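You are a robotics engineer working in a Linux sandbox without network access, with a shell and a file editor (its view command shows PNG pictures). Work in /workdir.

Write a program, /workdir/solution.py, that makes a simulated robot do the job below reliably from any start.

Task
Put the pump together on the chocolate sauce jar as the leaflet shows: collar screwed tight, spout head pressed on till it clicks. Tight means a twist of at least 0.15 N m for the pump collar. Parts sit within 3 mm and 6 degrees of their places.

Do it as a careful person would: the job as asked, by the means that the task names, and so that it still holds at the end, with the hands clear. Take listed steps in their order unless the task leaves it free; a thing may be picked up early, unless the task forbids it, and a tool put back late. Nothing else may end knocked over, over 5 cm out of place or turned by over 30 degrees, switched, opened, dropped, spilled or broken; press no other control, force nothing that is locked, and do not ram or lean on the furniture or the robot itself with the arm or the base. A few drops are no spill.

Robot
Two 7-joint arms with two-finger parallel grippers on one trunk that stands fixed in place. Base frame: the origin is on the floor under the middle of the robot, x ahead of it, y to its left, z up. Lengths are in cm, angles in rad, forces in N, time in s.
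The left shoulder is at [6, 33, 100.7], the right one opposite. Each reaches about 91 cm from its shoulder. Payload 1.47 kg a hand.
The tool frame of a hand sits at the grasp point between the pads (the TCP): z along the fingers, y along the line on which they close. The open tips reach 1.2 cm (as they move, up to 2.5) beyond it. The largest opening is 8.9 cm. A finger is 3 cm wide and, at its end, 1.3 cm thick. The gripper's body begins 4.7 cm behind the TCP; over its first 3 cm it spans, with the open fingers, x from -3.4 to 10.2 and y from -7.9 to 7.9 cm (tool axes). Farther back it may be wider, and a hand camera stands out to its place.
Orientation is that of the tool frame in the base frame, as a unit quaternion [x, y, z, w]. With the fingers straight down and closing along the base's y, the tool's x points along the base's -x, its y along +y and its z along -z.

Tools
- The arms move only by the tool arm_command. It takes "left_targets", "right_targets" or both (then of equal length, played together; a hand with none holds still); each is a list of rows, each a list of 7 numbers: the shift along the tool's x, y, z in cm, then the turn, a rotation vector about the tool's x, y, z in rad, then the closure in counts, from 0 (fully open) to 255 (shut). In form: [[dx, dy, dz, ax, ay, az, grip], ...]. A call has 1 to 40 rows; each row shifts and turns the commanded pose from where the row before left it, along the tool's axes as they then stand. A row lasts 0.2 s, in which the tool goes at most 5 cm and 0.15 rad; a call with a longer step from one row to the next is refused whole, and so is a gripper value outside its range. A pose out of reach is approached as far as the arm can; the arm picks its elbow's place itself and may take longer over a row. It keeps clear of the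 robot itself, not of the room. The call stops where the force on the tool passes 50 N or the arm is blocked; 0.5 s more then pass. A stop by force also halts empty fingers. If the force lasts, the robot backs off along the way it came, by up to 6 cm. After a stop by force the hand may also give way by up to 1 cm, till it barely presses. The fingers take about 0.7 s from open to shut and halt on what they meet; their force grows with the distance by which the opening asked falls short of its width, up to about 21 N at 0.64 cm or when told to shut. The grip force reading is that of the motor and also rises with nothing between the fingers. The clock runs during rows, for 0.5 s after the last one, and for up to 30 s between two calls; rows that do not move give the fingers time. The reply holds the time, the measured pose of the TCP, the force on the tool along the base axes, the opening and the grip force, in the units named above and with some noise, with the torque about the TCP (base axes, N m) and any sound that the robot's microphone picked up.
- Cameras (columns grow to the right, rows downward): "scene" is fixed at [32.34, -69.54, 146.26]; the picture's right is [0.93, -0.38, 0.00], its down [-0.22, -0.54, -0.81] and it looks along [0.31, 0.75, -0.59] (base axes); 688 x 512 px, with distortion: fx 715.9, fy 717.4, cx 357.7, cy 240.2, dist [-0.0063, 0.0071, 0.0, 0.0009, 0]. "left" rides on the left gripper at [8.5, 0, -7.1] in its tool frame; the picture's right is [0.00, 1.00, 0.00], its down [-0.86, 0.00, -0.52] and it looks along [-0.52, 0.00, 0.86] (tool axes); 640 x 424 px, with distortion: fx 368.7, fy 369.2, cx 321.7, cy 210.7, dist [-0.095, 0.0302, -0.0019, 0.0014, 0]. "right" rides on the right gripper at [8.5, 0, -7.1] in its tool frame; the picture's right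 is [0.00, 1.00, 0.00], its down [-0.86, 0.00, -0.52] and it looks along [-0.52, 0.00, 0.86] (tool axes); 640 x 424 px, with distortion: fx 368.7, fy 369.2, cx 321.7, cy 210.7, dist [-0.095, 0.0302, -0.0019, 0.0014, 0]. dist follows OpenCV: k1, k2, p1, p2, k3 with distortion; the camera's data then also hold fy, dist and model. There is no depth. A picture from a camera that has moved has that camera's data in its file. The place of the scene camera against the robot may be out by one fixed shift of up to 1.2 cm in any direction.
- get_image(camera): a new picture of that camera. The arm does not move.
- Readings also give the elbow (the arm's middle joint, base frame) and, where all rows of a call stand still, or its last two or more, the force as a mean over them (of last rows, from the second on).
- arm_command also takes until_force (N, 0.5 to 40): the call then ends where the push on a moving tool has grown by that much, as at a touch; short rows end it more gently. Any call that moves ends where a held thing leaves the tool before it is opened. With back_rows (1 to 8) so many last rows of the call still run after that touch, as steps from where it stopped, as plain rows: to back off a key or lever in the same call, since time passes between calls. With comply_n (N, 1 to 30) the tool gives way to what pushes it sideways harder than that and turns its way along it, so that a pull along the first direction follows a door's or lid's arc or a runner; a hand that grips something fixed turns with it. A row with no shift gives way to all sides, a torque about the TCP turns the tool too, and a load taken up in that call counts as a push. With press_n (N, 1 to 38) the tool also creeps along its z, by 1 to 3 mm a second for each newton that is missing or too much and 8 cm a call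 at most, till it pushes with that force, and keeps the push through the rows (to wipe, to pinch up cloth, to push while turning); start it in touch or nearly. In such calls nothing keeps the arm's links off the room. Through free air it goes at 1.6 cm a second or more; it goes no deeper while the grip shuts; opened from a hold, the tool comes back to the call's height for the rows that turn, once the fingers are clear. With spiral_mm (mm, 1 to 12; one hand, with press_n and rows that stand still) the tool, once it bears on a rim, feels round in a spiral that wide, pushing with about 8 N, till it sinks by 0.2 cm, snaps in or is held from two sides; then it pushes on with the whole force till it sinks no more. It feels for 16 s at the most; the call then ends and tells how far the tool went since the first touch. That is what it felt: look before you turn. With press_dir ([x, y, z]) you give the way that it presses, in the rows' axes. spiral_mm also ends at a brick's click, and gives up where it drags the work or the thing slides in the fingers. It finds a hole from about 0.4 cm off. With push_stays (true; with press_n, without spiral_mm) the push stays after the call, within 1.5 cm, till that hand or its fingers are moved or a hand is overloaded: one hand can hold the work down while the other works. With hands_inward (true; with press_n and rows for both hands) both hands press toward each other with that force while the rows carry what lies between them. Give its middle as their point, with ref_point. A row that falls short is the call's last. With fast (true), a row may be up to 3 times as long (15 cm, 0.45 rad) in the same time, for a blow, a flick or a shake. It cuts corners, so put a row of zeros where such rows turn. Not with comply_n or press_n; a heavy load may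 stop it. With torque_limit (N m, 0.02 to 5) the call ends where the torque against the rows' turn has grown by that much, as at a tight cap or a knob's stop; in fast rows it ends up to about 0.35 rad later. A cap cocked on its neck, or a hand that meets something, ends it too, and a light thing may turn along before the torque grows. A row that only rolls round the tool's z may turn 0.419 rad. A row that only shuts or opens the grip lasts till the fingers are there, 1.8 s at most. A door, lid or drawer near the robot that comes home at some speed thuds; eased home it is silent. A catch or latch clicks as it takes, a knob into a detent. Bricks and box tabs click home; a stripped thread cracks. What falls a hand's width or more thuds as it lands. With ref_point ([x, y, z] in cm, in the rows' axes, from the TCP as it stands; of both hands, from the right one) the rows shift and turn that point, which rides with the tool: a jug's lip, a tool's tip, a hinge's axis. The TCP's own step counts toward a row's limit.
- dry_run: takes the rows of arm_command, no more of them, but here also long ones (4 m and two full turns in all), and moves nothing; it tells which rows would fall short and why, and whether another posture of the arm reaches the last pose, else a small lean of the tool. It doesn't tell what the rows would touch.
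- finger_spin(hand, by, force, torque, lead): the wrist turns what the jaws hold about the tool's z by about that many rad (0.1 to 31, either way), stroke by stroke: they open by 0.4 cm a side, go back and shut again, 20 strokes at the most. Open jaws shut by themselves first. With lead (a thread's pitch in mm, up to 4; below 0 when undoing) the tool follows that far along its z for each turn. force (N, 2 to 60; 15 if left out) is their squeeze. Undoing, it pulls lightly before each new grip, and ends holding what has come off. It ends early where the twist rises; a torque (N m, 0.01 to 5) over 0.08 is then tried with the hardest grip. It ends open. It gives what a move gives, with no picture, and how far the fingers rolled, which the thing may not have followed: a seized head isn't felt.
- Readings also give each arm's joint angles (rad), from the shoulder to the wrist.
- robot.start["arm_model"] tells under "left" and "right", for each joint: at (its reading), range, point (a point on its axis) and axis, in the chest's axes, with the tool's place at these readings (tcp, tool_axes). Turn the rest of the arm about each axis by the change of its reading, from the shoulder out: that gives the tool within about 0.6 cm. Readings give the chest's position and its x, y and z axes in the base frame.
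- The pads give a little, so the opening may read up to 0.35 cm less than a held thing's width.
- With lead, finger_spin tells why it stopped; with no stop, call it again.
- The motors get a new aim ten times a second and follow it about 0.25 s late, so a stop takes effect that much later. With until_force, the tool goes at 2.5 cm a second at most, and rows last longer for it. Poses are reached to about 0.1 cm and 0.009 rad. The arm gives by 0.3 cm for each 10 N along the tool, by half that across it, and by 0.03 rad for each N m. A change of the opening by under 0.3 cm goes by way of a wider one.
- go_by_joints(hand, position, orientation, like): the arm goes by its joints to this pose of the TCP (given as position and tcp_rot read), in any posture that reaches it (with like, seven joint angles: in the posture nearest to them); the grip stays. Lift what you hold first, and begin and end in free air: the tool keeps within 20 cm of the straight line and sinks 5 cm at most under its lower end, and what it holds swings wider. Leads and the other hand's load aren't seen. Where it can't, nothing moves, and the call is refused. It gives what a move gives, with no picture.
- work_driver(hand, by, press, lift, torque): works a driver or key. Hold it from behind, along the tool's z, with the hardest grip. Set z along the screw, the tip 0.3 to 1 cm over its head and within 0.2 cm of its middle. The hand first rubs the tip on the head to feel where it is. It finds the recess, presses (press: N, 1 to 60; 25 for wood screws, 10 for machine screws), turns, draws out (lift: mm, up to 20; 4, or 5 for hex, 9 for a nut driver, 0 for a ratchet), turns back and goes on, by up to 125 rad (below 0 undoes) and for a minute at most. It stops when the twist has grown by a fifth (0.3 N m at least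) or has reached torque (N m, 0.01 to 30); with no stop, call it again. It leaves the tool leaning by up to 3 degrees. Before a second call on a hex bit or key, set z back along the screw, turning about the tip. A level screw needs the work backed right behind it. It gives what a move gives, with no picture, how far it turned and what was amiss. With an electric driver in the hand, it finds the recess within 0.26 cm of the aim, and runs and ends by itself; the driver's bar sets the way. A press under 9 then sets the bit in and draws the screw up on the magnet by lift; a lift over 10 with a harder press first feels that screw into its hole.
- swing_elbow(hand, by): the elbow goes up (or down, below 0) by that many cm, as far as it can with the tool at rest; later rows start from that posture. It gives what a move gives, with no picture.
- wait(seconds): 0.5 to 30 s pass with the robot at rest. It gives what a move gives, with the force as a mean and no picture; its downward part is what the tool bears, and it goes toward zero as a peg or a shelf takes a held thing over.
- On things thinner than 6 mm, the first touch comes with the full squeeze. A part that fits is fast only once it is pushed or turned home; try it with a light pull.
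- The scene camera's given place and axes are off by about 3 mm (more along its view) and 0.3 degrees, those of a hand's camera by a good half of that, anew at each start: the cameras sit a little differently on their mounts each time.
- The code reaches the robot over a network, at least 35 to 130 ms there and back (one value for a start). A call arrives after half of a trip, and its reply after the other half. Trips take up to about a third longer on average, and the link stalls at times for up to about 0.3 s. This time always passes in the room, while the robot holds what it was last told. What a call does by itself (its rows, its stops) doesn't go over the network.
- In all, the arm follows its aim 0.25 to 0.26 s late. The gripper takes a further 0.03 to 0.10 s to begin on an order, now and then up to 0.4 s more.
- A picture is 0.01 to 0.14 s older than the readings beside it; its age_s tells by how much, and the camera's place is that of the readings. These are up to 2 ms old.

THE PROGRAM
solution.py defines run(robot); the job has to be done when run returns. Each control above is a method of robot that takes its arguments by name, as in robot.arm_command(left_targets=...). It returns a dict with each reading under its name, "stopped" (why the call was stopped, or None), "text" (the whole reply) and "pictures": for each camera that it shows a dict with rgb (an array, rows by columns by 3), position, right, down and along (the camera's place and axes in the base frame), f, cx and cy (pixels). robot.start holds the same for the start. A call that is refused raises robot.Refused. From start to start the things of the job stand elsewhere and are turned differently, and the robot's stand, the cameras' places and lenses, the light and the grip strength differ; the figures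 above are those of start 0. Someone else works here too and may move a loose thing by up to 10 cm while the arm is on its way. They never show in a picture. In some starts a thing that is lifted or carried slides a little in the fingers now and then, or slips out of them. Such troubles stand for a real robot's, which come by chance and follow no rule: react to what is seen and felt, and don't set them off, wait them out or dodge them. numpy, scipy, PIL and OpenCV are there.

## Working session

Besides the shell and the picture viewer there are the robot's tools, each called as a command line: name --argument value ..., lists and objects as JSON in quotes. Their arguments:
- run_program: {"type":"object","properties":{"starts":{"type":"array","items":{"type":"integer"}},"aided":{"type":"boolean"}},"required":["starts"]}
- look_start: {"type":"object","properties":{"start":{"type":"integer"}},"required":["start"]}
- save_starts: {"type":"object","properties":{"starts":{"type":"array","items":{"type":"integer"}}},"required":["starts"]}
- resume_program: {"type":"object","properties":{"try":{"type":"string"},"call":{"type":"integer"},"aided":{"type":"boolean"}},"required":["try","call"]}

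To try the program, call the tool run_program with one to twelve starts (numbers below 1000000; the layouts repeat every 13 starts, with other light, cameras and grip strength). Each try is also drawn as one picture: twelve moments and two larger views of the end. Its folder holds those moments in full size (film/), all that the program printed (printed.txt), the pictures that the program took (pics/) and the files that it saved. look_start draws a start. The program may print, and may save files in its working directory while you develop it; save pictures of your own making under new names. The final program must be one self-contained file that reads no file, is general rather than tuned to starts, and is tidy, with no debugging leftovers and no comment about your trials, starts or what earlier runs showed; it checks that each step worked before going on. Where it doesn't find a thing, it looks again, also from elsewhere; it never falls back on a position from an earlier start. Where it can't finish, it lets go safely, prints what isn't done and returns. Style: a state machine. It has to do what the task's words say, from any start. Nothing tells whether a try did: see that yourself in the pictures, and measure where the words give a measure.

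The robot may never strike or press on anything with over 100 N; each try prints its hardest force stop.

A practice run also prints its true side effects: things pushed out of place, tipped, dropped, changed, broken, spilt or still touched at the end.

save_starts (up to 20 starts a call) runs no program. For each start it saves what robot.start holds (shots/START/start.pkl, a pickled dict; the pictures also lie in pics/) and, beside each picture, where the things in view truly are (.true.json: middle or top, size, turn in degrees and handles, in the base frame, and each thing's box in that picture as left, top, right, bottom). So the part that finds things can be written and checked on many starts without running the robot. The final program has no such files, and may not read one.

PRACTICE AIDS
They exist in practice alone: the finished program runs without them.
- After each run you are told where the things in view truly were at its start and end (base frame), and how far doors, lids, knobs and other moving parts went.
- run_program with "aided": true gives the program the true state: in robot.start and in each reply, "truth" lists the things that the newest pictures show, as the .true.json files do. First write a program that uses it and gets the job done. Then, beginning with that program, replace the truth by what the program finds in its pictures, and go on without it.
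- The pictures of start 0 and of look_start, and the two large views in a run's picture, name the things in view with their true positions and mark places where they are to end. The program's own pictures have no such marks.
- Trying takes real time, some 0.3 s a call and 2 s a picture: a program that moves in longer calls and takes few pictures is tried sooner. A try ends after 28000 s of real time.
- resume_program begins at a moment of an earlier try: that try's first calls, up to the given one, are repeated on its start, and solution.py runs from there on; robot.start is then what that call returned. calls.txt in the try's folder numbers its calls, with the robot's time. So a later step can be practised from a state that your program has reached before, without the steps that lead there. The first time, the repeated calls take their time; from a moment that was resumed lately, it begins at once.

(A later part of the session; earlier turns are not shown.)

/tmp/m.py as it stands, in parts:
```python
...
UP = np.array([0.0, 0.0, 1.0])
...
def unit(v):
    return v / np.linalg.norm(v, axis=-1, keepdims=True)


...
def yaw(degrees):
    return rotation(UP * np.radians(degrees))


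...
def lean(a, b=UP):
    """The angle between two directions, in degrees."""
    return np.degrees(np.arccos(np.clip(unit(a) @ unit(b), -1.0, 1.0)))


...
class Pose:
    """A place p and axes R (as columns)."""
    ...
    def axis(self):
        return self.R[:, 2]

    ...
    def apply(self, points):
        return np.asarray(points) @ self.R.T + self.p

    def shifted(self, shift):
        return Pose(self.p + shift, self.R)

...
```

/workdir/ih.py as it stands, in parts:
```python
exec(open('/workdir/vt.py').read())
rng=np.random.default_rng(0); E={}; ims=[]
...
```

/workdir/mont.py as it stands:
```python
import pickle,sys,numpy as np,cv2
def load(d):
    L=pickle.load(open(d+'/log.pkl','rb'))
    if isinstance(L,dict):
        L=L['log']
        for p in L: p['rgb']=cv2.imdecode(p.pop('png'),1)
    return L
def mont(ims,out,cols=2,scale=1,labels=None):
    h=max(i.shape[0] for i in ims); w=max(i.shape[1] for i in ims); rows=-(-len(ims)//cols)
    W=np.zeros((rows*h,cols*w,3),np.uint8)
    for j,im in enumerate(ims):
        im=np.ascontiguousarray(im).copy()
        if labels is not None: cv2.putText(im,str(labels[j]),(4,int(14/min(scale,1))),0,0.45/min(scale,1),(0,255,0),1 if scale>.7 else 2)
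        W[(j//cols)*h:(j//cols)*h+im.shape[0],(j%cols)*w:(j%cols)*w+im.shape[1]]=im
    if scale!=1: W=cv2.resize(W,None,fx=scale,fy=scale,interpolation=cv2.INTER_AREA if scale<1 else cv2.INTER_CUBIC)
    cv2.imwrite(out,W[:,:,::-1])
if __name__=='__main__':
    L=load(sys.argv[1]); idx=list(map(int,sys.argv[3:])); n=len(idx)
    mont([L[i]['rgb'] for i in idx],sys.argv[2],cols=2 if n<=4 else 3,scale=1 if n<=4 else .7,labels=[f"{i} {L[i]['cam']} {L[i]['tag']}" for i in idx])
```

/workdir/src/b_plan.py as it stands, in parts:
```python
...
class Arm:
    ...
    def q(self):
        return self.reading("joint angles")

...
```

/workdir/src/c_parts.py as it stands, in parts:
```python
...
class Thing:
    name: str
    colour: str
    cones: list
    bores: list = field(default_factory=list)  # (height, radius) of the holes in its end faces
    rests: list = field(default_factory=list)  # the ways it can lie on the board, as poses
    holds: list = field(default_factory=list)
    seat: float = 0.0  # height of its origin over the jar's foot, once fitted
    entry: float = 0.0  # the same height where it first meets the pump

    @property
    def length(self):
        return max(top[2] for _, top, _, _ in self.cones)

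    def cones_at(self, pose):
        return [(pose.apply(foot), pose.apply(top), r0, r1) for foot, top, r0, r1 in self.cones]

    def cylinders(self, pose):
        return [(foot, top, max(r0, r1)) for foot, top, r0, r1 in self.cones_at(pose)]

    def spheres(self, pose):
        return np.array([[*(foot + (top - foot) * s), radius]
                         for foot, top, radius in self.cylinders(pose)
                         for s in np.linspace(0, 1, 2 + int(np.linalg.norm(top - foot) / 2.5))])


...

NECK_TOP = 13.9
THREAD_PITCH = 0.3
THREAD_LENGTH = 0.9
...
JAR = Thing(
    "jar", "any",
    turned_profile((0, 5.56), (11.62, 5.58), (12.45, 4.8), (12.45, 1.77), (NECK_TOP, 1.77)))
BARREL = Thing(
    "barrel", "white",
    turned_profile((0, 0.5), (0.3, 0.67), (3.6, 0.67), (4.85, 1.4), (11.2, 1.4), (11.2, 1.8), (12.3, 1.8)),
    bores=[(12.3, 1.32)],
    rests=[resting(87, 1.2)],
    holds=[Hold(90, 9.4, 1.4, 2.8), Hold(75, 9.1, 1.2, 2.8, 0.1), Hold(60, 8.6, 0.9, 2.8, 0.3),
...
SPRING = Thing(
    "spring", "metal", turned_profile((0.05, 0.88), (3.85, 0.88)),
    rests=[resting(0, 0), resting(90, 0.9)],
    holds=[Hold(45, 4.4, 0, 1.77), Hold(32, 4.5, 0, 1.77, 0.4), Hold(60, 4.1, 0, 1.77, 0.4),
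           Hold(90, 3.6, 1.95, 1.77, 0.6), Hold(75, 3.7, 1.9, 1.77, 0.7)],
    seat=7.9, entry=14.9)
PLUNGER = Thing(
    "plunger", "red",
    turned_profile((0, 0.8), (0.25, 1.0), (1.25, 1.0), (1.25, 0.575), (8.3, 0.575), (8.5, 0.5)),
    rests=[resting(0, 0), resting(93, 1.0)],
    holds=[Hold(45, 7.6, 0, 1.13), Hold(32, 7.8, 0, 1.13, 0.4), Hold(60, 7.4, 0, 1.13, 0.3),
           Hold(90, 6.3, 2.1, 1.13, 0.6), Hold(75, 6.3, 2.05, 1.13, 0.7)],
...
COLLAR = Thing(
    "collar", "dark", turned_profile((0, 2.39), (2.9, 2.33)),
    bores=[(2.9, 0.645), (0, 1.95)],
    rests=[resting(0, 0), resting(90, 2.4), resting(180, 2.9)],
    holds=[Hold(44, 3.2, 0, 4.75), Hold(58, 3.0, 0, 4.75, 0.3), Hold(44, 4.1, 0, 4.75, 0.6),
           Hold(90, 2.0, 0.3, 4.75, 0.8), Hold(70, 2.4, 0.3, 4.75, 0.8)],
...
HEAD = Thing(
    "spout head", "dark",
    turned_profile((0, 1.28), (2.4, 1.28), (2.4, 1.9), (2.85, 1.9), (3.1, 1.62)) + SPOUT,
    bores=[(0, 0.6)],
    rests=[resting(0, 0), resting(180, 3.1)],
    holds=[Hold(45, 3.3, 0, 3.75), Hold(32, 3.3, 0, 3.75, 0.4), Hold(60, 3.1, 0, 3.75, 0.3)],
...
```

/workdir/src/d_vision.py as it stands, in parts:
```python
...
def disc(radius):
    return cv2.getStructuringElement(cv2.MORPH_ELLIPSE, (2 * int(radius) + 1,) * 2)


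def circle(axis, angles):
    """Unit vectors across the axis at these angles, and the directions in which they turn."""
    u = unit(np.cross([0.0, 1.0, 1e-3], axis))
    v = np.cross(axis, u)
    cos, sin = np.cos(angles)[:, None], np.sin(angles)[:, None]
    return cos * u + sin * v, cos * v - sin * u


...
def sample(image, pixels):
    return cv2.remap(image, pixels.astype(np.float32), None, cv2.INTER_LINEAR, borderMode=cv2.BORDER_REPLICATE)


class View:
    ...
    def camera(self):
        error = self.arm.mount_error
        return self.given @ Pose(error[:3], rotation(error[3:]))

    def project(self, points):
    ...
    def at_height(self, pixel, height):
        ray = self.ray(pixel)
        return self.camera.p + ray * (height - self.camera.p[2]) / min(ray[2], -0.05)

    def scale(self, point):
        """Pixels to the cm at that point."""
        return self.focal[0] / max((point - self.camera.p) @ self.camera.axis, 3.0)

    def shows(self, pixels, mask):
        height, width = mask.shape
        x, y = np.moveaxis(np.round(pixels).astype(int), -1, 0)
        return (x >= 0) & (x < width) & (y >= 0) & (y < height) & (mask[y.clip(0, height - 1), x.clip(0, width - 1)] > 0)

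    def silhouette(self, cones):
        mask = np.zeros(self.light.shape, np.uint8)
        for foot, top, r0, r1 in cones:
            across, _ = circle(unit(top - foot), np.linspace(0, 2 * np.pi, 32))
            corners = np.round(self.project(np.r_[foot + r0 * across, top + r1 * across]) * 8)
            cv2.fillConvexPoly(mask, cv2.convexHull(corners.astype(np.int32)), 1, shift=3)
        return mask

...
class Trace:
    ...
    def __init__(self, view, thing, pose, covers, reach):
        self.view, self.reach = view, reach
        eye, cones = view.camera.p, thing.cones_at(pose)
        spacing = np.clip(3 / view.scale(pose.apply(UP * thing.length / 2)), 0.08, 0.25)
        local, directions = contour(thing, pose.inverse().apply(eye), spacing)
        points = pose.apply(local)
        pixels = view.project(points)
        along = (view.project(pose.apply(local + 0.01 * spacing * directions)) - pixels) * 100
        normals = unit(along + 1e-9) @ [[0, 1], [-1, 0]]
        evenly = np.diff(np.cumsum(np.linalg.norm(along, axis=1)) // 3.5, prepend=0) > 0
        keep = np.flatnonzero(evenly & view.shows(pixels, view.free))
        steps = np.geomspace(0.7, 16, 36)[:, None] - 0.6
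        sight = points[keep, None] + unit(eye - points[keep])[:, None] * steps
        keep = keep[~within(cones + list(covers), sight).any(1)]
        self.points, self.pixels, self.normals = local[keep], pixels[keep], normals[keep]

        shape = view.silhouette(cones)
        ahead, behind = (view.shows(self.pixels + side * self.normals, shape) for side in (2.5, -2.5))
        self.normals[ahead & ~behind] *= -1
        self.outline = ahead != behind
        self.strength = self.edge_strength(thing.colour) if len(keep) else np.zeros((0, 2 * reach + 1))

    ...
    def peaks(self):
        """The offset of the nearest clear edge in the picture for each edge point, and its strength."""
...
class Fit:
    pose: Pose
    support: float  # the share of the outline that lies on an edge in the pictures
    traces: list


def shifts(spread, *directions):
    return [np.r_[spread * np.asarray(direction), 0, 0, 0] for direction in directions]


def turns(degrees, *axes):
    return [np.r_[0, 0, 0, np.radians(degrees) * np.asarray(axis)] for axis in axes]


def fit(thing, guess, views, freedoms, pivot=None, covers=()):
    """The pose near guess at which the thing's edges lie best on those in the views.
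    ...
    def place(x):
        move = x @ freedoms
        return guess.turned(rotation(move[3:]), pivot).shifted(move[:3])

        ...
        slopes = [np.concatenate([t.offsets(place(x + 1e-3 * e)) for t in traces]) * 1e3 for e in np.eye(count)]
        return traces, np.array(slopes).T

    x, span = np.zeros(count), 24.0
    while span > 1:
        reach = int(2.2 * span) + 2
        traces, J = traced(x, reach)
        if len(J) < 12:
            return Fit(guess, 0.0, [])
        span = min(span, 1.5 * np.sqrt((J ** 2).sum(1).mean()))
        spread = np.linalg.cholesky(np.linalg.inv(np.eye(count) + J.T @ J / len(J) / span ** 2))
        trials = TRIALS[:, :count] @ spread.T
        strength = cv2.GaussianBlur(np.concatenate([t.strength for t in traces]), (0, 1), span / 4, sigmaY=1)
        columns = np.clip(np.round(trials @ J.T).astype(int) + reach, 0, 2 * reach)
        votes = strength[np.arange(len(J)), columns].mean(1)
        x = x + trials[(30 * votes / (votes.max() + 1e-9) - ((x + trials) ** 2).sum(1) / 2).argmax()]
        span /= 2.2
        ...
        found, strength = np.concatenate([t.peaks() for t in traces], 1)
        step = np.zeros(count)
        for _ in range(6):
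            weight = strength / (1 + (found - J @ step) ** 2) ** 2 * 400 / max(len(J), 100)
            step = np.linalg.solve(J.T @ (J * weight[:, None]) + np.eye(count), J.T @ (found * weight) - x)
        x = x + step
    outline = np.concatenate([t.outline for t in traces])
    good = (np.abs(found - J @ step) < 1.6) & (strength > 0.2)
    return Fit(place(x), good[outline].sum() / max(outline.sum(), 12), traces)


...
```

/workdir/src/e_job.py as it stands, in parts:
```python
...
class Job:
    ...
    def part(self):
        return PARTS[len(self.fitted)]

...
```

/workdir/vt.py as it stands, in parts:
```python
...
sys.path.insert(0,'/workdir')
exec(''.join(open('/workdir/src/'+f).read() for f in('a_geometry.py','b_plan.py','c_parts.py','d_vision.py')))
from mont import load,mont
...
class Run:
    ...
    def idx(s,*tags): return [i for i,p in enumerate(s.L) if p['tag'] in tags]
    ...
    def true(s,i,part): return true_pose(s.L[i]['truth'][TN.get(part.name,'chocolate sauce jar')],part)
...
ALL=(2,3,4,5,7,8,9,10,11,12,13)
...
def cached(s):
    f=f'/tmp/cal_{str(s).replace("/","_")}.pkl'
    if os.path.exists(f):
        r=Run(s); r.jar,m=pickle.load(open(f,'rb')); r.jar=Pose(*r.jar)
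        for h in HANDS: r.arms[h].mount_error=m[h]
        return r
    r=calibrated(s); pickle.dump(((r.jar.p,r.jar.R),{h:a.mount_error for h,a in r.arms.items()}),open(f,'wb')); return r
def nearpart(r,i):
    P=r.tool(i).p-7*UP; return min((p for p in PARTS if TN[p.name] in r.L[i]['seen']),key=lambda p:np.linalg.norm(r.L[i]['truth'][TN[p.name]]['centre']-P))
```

View /workdir/v/a.png

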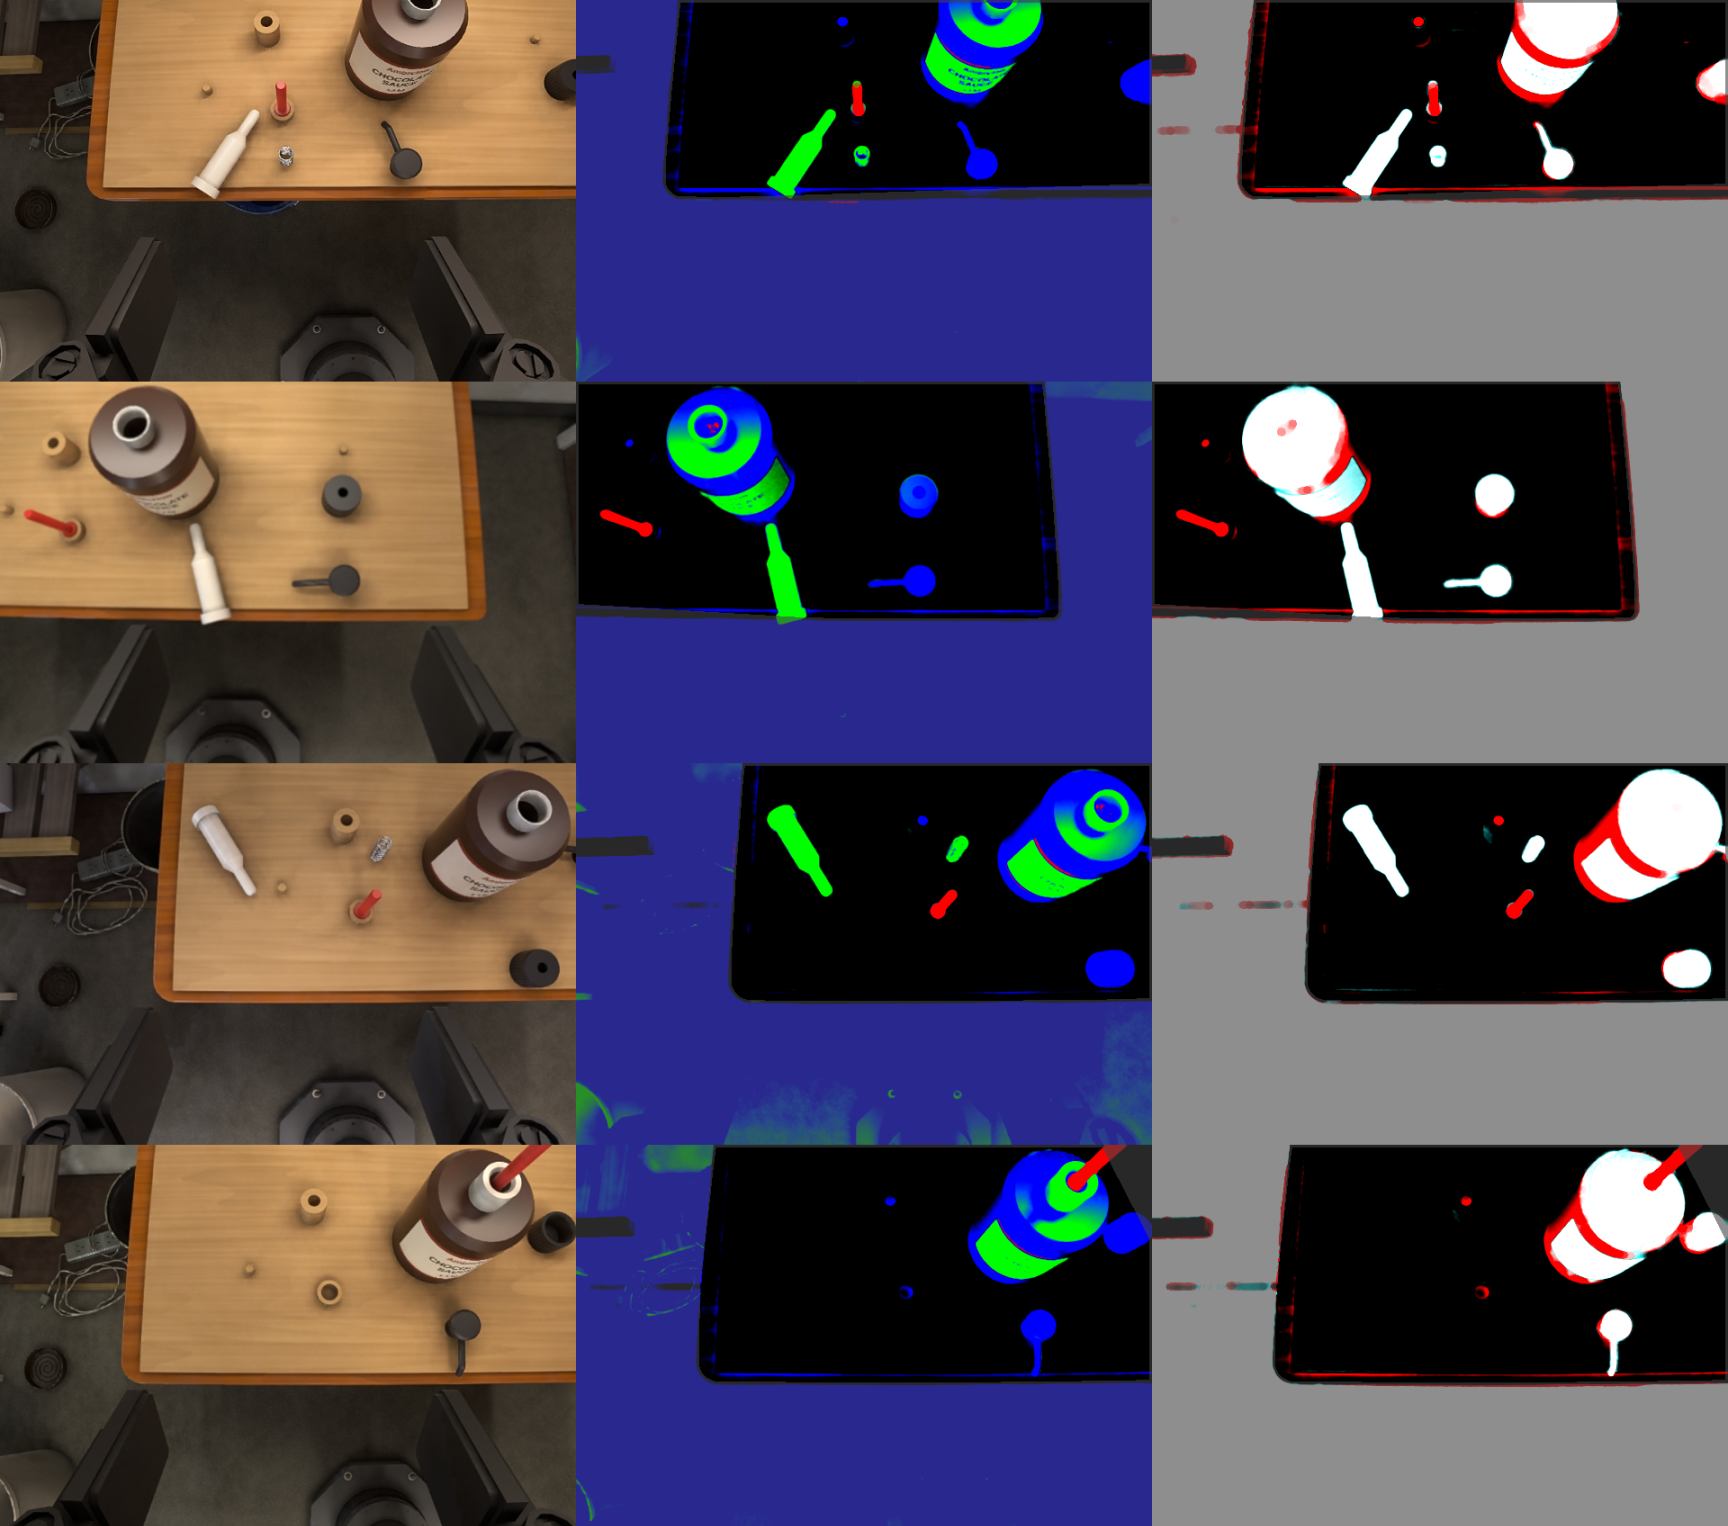

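```bash
cd /workdir; cat > src/d2_search.py <<'EOF'


# ---------------------------------------------------------------------------
# Finding things
# ---------------------------------------------------------------------------

LEVEL = np.eye(3)[:2]
GOOD_SUPPORT = 0.55


def find_jar(views, stack):
    """The jar, from its shoulder: the widest round patch that is not wood. None if not seen."""
    fits = []
    for view in views:
        patch = (view.colours["any"] > 0.5) & view.table
        depth = cv2.distanceTransform(patch.astype(np.uint8), cv2.DIST_L2, 5)
        for _ in range(2):
            _, radius, _, pixel = cv2.minMaxLoc(depth)
            if radius > 25:
                cv2.circle(depth, pixel, int(2 * radius), 0, -1)
                ray = view.ray(np.array(pixel))
                shoulder = view.camera.p + ray * view.focal[0] * JAR_RADIUS / radius / (ray @ view.camera.axis)
                guess = Pose(shoulder - UP * JAR_SHOULDER)
                rough = fit(stack, guess, [view], shifts(0.6, *LEVEL) + shifts(2.0, ray))
                fits.append(fit(stack, rough.pose, views, shifts(0.6, *np.eye(3))))
    best = max(fits, key=lambda one: one.support, default=None)
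    return best.pose if best and best.support > GOOD_SUPPORT else None


def sightings(part, view, height, covers):
    """(Score, pose) for the ways in which the part, resting at that height, matches a patch of its colour."""
    known = view.free & view.table & (cv2.dilate(view.silhouette(covers), disc(4)) == 0)
    colour = view.colours[part.colour]
    evidence = np.pad((2 * colour - 1) * known, 200).astype(np.float32)
    patches = cv2.morphologyEx(((colour > 0.5) & known).astype(np.uint8), cv2.MORPH_OPEN, disc(2))
    _, _, stats, centres = cv2.connectedComponentsWithStats(patches)
    found = []
    for (_, _, width, tall, area), centre in zip(stats[1:], centres[1:]):
        if not 1.5 < area / view.scale(view.at_height(centre, height + 2)) ** 2 < 130:
            continue
        for rest in part.rests:
            round_in_plan = part is not HEAD and abs(rest.axis[2]) > 0.99
            ways = []
            for turn in [0] if round_in_plan else range(0, 360, 12):
                pose = Pose(UP * height, yaw(turn)) @ rest
                middle = pose.apply(part.middle)
                pose = pose.shifted(view.at_height(centre, middle[2]) - middle)
                shape = view.silhouette(part.cones_at(pose), margin=200)
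                x, y, w, h = np.array(cv2.boundingRect(shape)) + [-6, -6, 12, 12]
                slack = min(max(width, tall) // 2 + 4, x, y, shape.shape[1] - x - w, shape.shape[0] - y - h)
                if slack < 0:
                    continue
                inside = shape[y:y + h, x:x + w]
                around = cv2.dilate(inside, disc(5)) - inside
                kernel = (inside / inside.sum() - around / around.sum()).astype(np.float32) / 2
                scores = cv2.matchTemplate(evidence[y - slack:y + h + slack, x - slack:x + w + slack],
                                           kernel, cv2.TM_CCORR)
                _, score, _, offset = cv2.minMaxLoc(scores)
                ways.append((score, pose.shifted(view.at_height(centre + offset - slack, middle[2])
                                                 - pose.apply(part.middle))))
            found += sorted(ways, key=lambda way: -way[0])[:1]
    return found
EOF
python3 - <<'EOF'
import re
p='/workdir/src/c_parts.py'; s=open(p).read()
s=s.replace('''    def cones_at(self, pose):''','''    @property
    def middle(self):
        return UP * self.length / 2

    def cones_at(self, pose):''')
s=s.replace("NECK_TOP = 13.9\n","JAR_RADIUS = 5.58\nJAR_SHOULDER = 11.62\nNECK_TOP = 13.9\n")
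s=s.replace("(0, 5.56), (11.62, 5.58),","(0, JAR_RADIUS), (JAR_SHOULDER, JAR_RADIUS),")
open(p,'w').write(s)
p='/workdir/src/d_vision.py'; s=open(p).read()
s=s.replace('''    def silhouette(self, cones):
        mask = np.zeros(self.light.shape, np.uint8)''','''    def silhouette(self, cones, margin=0):
        mask = np.zeros(np.add(self.light.shape, 2 * margin), np.uint8)''')
s=s.replace("np.round(self.project(np.r_[foot + r0 * across, top + r1 * across]) * 8)","np.round((self.project(np.r_[foot + r0 * across, top + r1 * across]) + margin) * 8)")
s=s.replace("view.scale(pose.apply(UP * thing.length / 2))","view.scale(pose.apply(thing.middle))")
open(p,'w').write(s)
p='/workdir/vt.py'; s=open(p).read()
s=s.replace("'d_vision.py')","'d_vision.py','d2_search.py')")
open(p,'w').write(s)
EOF
cat > /tmp/t.py <<'EOF'
exec(open('/workdir/vt.py').read())
for s in ALL:
    r=Run(s); ii=r.idx('survey')[:2]; vs=[r.view(i) for i in ii]; t=time.time(); J=find_jar(vs,JAR); T=r.true(r.idx('calib')[0],JAR)
    print(s,'jar',None if J is None else J.p-T.p,'%.1fs'%(time.time()-t))
    cov=JAR.cones_at(T); t=time.time()
    for p in (BARREL,COLLAR,HEAD,PLUNGER,SPRING):
        P=r.true(ii[1],p); f=sorted([x for v in vs for x in sightings(p,v,74.8,cov)],key=lambda x:-x[0])
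        print('    %-10s'%p.name,' | '.join('%.2f d%.1f a%.0f'%(sc,np.linalg.norm(q.apply(p.middle)-P.apply(p.middle)),lean(q.R[:,0],P.R[:,0]) if p is HEAD and q.axis[2]>0 else lean(q.axis,P.axis)) for sc,q in f[:6]))
        cov=cov+p.cones_at(P)
    print('   %.1fs'%(time.time()-t))
EOF
python3 /tmp/t.py 2>&1| head -90
```

```text
2 jar [ 0.29  0.05 -0.05] 0.5s
    barrel     0.74 d0.4 a4 | 0.10 d44.1 a104
    collar     0.79 d0.1 a180 | 0.79 d0.2 a0 | 0.69 d1.1 a90 | 0.62 d26.6 a90 | 0.60 d27.1 a90 | 0.54 d1.9 a90
    spout head 0.84 d0.2 a4 | 0.82 d0.4 a4 | 0.80 d0.7 a180 | 0.78 d0.7 a180 | 0.63 d0.5 a4 | 0.60 d0.6 a180
    plunger    0.66 d0.5 a0 | 0.44 d5.2 a93
    spring     0.91 d0.4 a0 | 0.54 d1.7 a90 | 0.34 d1.6 a90 | 0.32 d0.4 a0
   2.9s
3 jar [ 0.1   0.04 -0.37] 0.7s
    barrel     0.88 d0.3 a2 | 0.15 d21.0 a38
    collar     0.86 d0.3 a0 | 0.86 d0.4 a180 | 0.86 d0.4 a180 | 0.86 d0.3 a0 | 0.83 d1.4 a90 | 0.76 d1.3 a90
    spout head 0.76 d0.5 a6 | 0.71 d0.7 a180
    plunger    0.78 d0.1 a0 | 0.60 d5.1 a93 | 0.54 d0.2 a0 | 0.41 d4.7 a93
    spring     0.89 d0.3 a0 | 0.89 d0.2 a0 | 0.83 d1.1 a90 | 0.56 d1.2 a90
   1.6s
4 jar [-0.08  0.07  0.03] 0.6s
    barrel     0.65 d0.2 a6 | 0.60 d0.1 a6 | 0.16 d24.1 a42
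    collar     0.84 d0.2 a180 | 0.84 d0.1 a0 | 0.70 d12.4 a90 | 0.68 d1.1 a90 | 0.58 d12.9 a0 | 0.57 d13.0 a180
    spout head 0.86 d0.3 a2 | 0.71 d0.4 a180
    plunger    0.80 d0.2 a0 | 0.54 d5.5 a93 | 0.50 d0.7 a0 | 0.42 d4.7 a93
    spring     0.89 d0.1 a0 | 0.78 d1.2 a90
   1.5s
5 jar [ 0.12 -0.03  0.1 ] 0.7s
    barrel     0.78 d0.2 a4 | 0.67 d0.5 a4 | 0.11 d35.0 a93
    collar     0.91 d0.3 a0 | 0.90 d0.2 a180 | 0.76 d1.0 a90 | 0.65 d10.6 a90 | 0.57 d10.6 a0 | 0.57 d10.7 a180
    spout head 0.88 d0.5 a180 | 0.83 d0.3 a3
    plunger    0.77 d5.3 a93 | 0.77 d0.1 a0 | 0.74 d0.8 a0 | 0.46 d5.0 a93
    spring     0.83 d0.3 a0 | 0.56 d1.1 a90
   1.6s
7 jar [ 0.07 -0.19  0.44] 0.6s
    barrel     0.69 d0.3 a2 | 0.15 d17.7 a34
    collar     0.67 d0.6 a0 | 0.67 d28.4 a90 | 0.67 d1.4 a90 | 0.66 d0.4 a180 | 0.66 d28.1 a90 | 0.65 d0.2 a0
    spout head 0.86 d0.2 a2 | 0.86 d0.2 a2 | 0.76 d1.0 a180 | 0.73 d0.7 a180
    plunger    0.84 d0.3 a0 | 0.44 d5.1 a93
    spring     0.88 d0.3 a0 | 0.53 d1.4 a90 | 0.38 d1.6 a90 | 0.35 d0.1 a0
   1.8s
8 jar [ 0.06 -0.    0.05] 0.5s
    barrel     0.90 d0.2 a1 | 0.86 d0.1 a1 | 0.20 d17.5 a35 | 0.10 d13.5 a37
    collar     0.86 d0.1 a180 | 0.86 d0.1 a0 | 0.75 d0.3 a0 | 0.75 d1.2 a90 | 0.75 d1.5 a90 | 0.74 d0.3 a180
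    spout head 0.91 d0.2 a0 | 0.86 d0.2 a0 | 0.81 d0.7 a180 | 0.70 d0.3 a180 | 0.20 d48.3 a96 | 0.20 d48.7 a180
    plunger    0.71 d0.3 a0 | 0.56 d5.3 a93 | 0.55 d1.0 a0 | 0.46 d5.0 a93
    spring     0.91 d0.0 a0 | 0.89 d0.2 a0 | 0.87 d1.6 a90 | 0.58 d1.4 a90
   2.9s
9 jar [ 0.18  0.03 -0.02] 0.6s
    barrel     0.71 d0.1 a4 | 0.24 d19.2 a140 | 0.18 d21.0 a112
    collar     0.89 d0.2 a180 | 0.89 d0.2 a0 | 0.88 d0.2 a0 | 0.87 d0.3 a180 | 0.87 d1.5 a90 | 0.67 d1.0 a90
    spout head 0.88 d0.2 a1 | 0.80 d0.9 a180
    plunger    0.81 d0.2 a0 | 0.80 d5.3 a93 | 0.79 d0.4 a0 | 0.46 d4.8 a93
    spring     0.91 d0.2 a0 | 0.76 d1.2 a90 | 0.61 d0.3 a0 | 0.58 d1.6 a90
   1.8s
10 jar [ 0.11  0.28 -0.44] 0.6s
    barrel     0.85 d0.3 a3 | 0.31 d0.1 a3 | 0.23 d14.1 a63 | 0.13 d12.8 a3 | 0.13 d13.8 a51
    collar     0.91 d0.2 a0 | 0.89 d0.2 a180 | 0.67 d1.0 a90 | 0.64 d17.1 a90 | 0.54 d17.8 a0 | 0.54 d17.5 a180
    spout head 0.81 d0.1 a6 | 0.80 d0.3 a180
    plunger    0.81 d0.4 a0 | 0.79 d5.1 a93 | 0.79 d0.7 a0 | 0.47 d4.8 a93
    spring     0.91 d0.3 a0 | 0.89 d0.2 a0 | 0.84 d1.5 a90 | 0.59 d1.2 a90
   1.7s
11 jar [-0.21  0.07  0.13] 0.4s
    barrel     0.64 d0.3 a6 | 0.60 d1.3 a6 | 0.16 d34.1 a126
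    collar     0.92 d0.3 a0 | 0.92 d0.4 a180 | 0.82 d1.3 a90 | 0.58 d19.2 a90 | 0.55 d18.4 a0 | 0.53 d18.4 a180
    spout head 0.82 d0.3 a3 | 0.81 d0.2 a180
    plunger    0.80 d5.3 a93 | 0.79 d0.5 a0 | 0.78 d0.1 a0 | 0.45 d4.9 a93
    spring     0.85 d0.2 a0 | 0.66 d1.4 a90
   1.1s
12 jar [0.11 0.11 0.1 ] 0.3s
    barrel     0.83 d0.4 a4 | 0.73 d0.4 a4 | 0.19 d8.3 a166 | 0.14 d9.9 a146
    collar     0.93 d0.2 a180 | 0.93 d0.3 a0 | 0.88 d0.2 a0 | 0.87 d0.3 a180 | 0.85 d1.4 a90 | 0.79 d1.0 a90
    spout head 0.89 d0.2 a3 | 0.73 d0.9 a180 | 0.25 d31.5 a99 | 0.23 d31.5 a180 | 0.22 d63.6 a27 | 0.22 d64.5 a180
    plunger    0.83 d0.1 a0 | 0.80 d5.5 a93 | 0.78 d0.6 a0 | 0.54 d5.0 a93
    spring     0.90 d0.1 a0 | 0.84 d0.2 a0 | 0.79 d1.2 a90 | 0.71 d1.4 a90
   2.0s
13 jar [ 0.05  0.27 -0.42] 0.5s
    barrel     0.69 d0.6 a5 | 0.68 d0.2 a5 | 0.21 d22.7 a137 | 0.12 d23.1 a5
    collar     0.92 d0.2 a0 | 0.92 d0.3 a180 | 0.85 d1.3 a90 | 0.68 d32.1 a90 | 0.60 d33.5 a90 | 0.56 d32.7 a0
    spout head 0.83 d0.2 a3 | 0.82 d0.5 a3 | 0.75 d0.1 a180 | 0.75 d0.7 a180 | 0.32 d43.9 a180 | 0.32 d42.8 a165
    plunger    0.81 d0.4 a0 | 0.39 d4.7 a93
    spring     0.90 d0.4 a0 | 0.87 d0.0 a0 | 0.79 d1.3 a90 | 0.59 d1.0 a90 | 0.39 d38.9 a90 | 0.18 d38.5 a0
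   2.8s
```

```bash
cd /workdir; python3 - <<'EOF'
p='/workdir/src/d_vision.py'; s=open(p).read()
s=s.replace('''    support: float  # the share of the outline that lies on an edge in the pictures
    traces: list
''','''    support: float = 0.0  # the share of the outline that lies on an edge in the pictures
    detail: float = 0.0  # the same for the edges inside the outline
    traces: list = field(default_factory=list)
''')
s=s.replace("return Fit(guess, 0.0, [])","return Fit(guess)")
s=s.replace('''    return Fit(place(x), good[outline].sum() / max(outline.sum(), 12), traces)''','''    return Fit(place(x), *(good[kind].sum() / max(kind.sum(), 12) for kind in (outline, ~outline)), traces)''')
open(p,'w').write(s)
EOF
cat > /tmp/t.py <<'EOF'
exec(open('/workdir/vt.py').read())
def cands(p,vs,cov,P):
    f=sorted([x for v in vs for x in sightings(p,v,74.8,cov)],key=lambda x:-x[0]); out=[]
    for sc,q in f[:6]:
        if sc<.4: break
        F=fit(p,q,vs,shifts(.4,*LEVEL)+turns(6,UP),q.apply(p.middle),cov); q=F.pose
        st=np.concatenate([t.peaks()[1]*(np.abs(t.peaks()[0])<1.6)*~t.outline for t in F.traces]).sum()/max(1,sum((~t.outline).sum() for t in F.traces))
        out.append((F.support,F.detail,st,np.linalg.norm(q.apply(p.middle)-P.apply(p.middle)),lean(q.axis,P.axis)))
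    o={}
    for x in sorted(out,key=lambda x:-x[0]): o.setdefault((round(x[4]/90),x[3]>8),x)
    return ' | '.join('%.2f %.2f %.2f d%.1f a%.0f'%x for x in o.values())
for s in ALL[:6]:
    r=cached(s); ii=r.idx('survey')[:2]; vs=[r.view(i) for i in ii]
    cov=JAR.cones_at(r.jar); t=time.time(); print(s)
    for p in (BARREL,COLLAR,HEAD,PLUNGER,SPRING):
        P=r.true(ii[1],p); print('    %-10s'%p.name,cands(p,vs,cov,P))
        for n in [i for i in r.idx('near') if i+1 in r.idx('gripped') and nearpart(r,i) is p][:1]:
            print('        near  ',cands(p,[r.view(n)],JAR.cones_at(r.jar),r.true(n,p)))
        cov=cov+p.cones_at(P)
    print('   %.1fs'%(time.time()-t))
r=cached(7)
for i in (33,34): print(cands(COLLAR,[r.view(i)],JAR.cones_at(r.jar),r.true(34,COLLAR)))
EOF
python3 /tmp/t.py 2>&1| head -90
```

```text
2
    barrel     1.00 0.61 0.31 d0.0 a0
        near   0.34 0.08 0.08 d2.0 a0
    collar     0.88 0.91 0.53 d0.1 a0 | 0.83 0.25 0.15 d0.1 a180 | 0.47 0.36 0.19 d1.3 a90 | 0.33 0.57 0.23 d26.8 a90
        near   1.00 1.00 0.58 d0.1 a0 | 0.58 0.00 0.02 d0.1 a180 | 0.33 0.00 0.00 d1.2 a90
    spout head 0.91 0.53 0.21 d0.1 a0 | 0.50 0.15 0.08 d0.6 a180
        near   1.00 0.79 0.28 d0.1 a0 | 0.60 0.02 0.03 d0.2 a180
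    plunger    0.69 1.00 0.55 d0.2 a0 | 0.34 0.35 0.16 d5.0 a93
        near   0.89 0.90 0.39 d0.2 a0
    spring     0.97 0.00 0.00 d0.1 a0 | 0.35 0.00 0.00 d1.6 a90
        near   1.00 0.00 0.00 d0.1 a0 | 0.32 0.00 0.00 d15.8 a90 | 0.24 0.00 0.00 d14.6 a0
   9.3s
3
    barrel     0.96 0.80 0.48 d0.1 a0
        near   0.98 0.87 0.50 d0.1 a0
    collar     0.95 1.00 0.59 d0.1 a0 | 0.89 0.27 0.14 d0.1 a180 | 0.41 0.27 0.16 d1.1 a90
        near   0.99 1.00 0.64 d0.1 a0 | 0.68 0.00 0.02 d0.1 a180 | 0.31 0.00 0.00 d1.1 a90
    spout head 0.92 0.79 0.34 d0.1 a0 | 0.90 0.19 0.10 d0.5 a180
        near   1.00 0.96 0.49 d0.2 a0 | 0.67 0.02 0.03 d0.1 a180
    plunger    0.86 0.68 0.39 d0.1 a0 | 0.53 0.48 0.24 d4.9 a93
        near   0.82 0.73 0.28 d0.1 a0
    spring     0.98 0.00 0.00 d0.1 a0 | 0.53 0.00 0.00 d1.2 a90
        near   1.00 0.00 0.00 d0.0 a0 | 0.33 0.00 0.00 d12.7 a0 | 0.32 0.00 0.00 d13.2 a90
   5.8s
4
    barrel     0.94 0.82 0.47 d0.1 a0
        near   0.94 0.84 0.49 d0.0 a0 | 0.56 0.42 0.22 d53.0 a45
    collar     0.99 0.97 0.57 d0.1 a0 | 0.96 0.27 0.13 d0.1 a180 | 0.40 0.42 0.31 d12.5 a90 | 0.39 0.31 0.16 d1.1 a90 | 0.23 0.44 0.26 d12.7 a180 | 0.21 0.35 0.25 d13.0 a0
        near   1.00 1.00 0.55 d0.1 a0 | 0.81 0.00 0.03 d0.2 a180 | 0.35 0.00 0.00 d1.2 a90
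    spout head 0.90 0.48 0.25 d0.1 a0 | 0.66 0.34 0.15 d0.5 a180
        near   1.00 0.85 0.39 d0.1 a0 | 0.59 0.01 0.04 d0.2 a180
    plunger    0.88 0.85 0.46 d0.1 a0 | 0.47 0.63 0.28 d4.9 a93
        near   0.87 0.75 0.25 d0.1 a0
    spring     1.00 0.00 0.00 d0.1 a0 | 0.69 0.00 0.00 d1.2 a90
        near   1.00 0.00 0.00 d0.1 a0
   5.5s
5
    barrel     0.83 0.66 0.36 d0.1 a3
        near   0.49 0.43 0.18 d1.2 a3
    collar     1.00 1.00 0.60 d0.1 a0 | 1.00 0.25 0.13 d0.1 a180 | 0.60 0.19 0.10 d1.3 a90 | 0.36 0.38 0.19 d10.8 a90 | 0.24 0.10 0.06 d10.9 a0 | 0.23 0.44 0.18 d10.6 a180
        near   1.00 1.00 0.57 d0.1 a0 | 0.77 0.00 0.02 d0.1 a180 | 0.16 0.00 0.00 d1.1 a90
    spout head 0.96 0.10 0.04 d0.1 a0 | 0.80 0.04 0.03 d0.3 a180
        near   1.00 0.51 0.19 d0.1 a0 | 0.60 0.09 0.07 d0.1 a180
    plunger    0.91 0.82 0.44 d0.1 a0 | 0.57 0.36 0.16 d4.8 a93
        near   0.76 0.70 0.25 d0.1 a0
    spring     0.91 0.00 0.00 d0.0 a0 | 0.43 0.00 0.00 d1.2 a90
        near   0.93 0.00 0.00 d0.0 a0
   4.9s
7
    barrel     0.92 0.73 0.47 d0.0 a3
        near   0.95 0.83 0.47 d0.1 a3
    collar     1.00 0.38 0.14 d0.1 a180 | 0.98 0.94 0.43 d0.1 a0 | 0.66 0.19 0.10 d1.4 a90 | 0.36 0.41 0.20 d28.0 a90
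        near   1.00 1.00 0.60 d0.1 a0 | 0.82 0.00 0.03 d0.1 a180 | 0.28 0.00 0.00 d1.2 a90
    spout head 0.95 0.62 0.28 d0.1 a0 | 0.52 0.20 0.12 d0.6 a180
    plunger    0.93 0.69 0.37 d0.1 a0 | 0.48 0.33 0.14 d4.9 a93
        near   0.75 0.72 0.26 d0.1 a0
    spring     0.95 0.00 0.00 d0.1 a0 | 0.35 0.00 0.00 d1.4 a90
        near   1.00 0.00 0.00 d0.0 a0 | 0.34 0.00 0.00 d10.3 a0 | 0.20 0.00 0.00 d12.2 a90
   4.9s
8
    barrel     0.94 0.70 0.38 d0.2 a0
        near   0.89 0.81 0.48 d0.1 a0
    collar     0.99 0.24 0.15 d0.2 a180 | 0.97 1.00 0.65 d0.1 a0 | 0.67 0.18 0.12 d1.5 a90
        near   1.00 0.96 0.52 d0.1 a0 | 0.56 0.00 0.02 d0.2 a180 | 0.17 0.00 0.00 d1.1 a90
    spout head 0.97 0.50 0.25 d0.2 a0 | 0.57 0.20 0.10 d0.7 a180
        near   1.00 0.55 0.21 d0.1 a0 | 0.62 0.07 0.07 d0.1 a180
    plunger    0.89 0.74 0.47 d0.1 a0 | 0.55 0.30 0.15 d5.1 a93
        near   0.82 0.73 0.27 d0.1 a0
    spring     0.91 0.00 0.00 d0.2 a0 | 0.66 0.00 0.00 d1.6 a90
        near   1.00 0.00 0.00 d0.1 a0
   6.7s
0.91 0.75 0.34 d0.1 a0 | 0.88 0.50 0.21 d0.1 a180 | 0.45 0.10 0.15 d1.4 a90 | 0.43 0.38 0.15 d19.2 a90 | 0.31 0.33 0.20 d19.1 a180 | 0.25 0.64 0.30 d19.1 a0
0.98 1.00 0.57 d0.1 a0 | 0.96 0.70 0.38 d0.1 a180 | 0.57 0.50 0.26 d1.1 a90 | 0.41 0.56 0.19 d18.4 a90 | 0.24 0.33 0.20 d18.9 a180 | 0.24 0.55 0.27 d19.0 a0
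```

```bash
cd /workdir; cat > /tmp/t.py <<'EOF'
exec(open('/workdir/vt.py').read())
ims=[]
for s in (2,5,9):
    r=cached(s)
    for i in r.idx('calib')[1::3]+r.idx('survey')[:1]:
        v=r.view(i); a=np.radians(np.arange(60,300,.5)); h=np.arange(12,0,-.06)
        n=np.c_[np.cos(a),np.sin(a),0*a]; P=r.jar.p+JAR_RADIUS*n+h[:,None,None]*UP
        px=v.project(P); im=sample(v.rgb,px); ok=v.shows(px,v.free)&((unit(v.camera.p-P)*n).sum(-1)>0.05); im[~ok]=(0,0,120); im[:,240]=(0,255,0); ims.append(im)
    print(s,r.L[i]['truth'].get('chocolate sauce jar',{}).get('yaw'), r.L[-1]['truth']['chocolate sauce jar']['yaw'])
mont(ims,'v/a.png',3,1.2)
EOF
python3 /tmp/t.py 2>&1| head
```

```text
2 -90.0 -96.0
5 -90.0 -98.0
9 -90.0 -107.0
```

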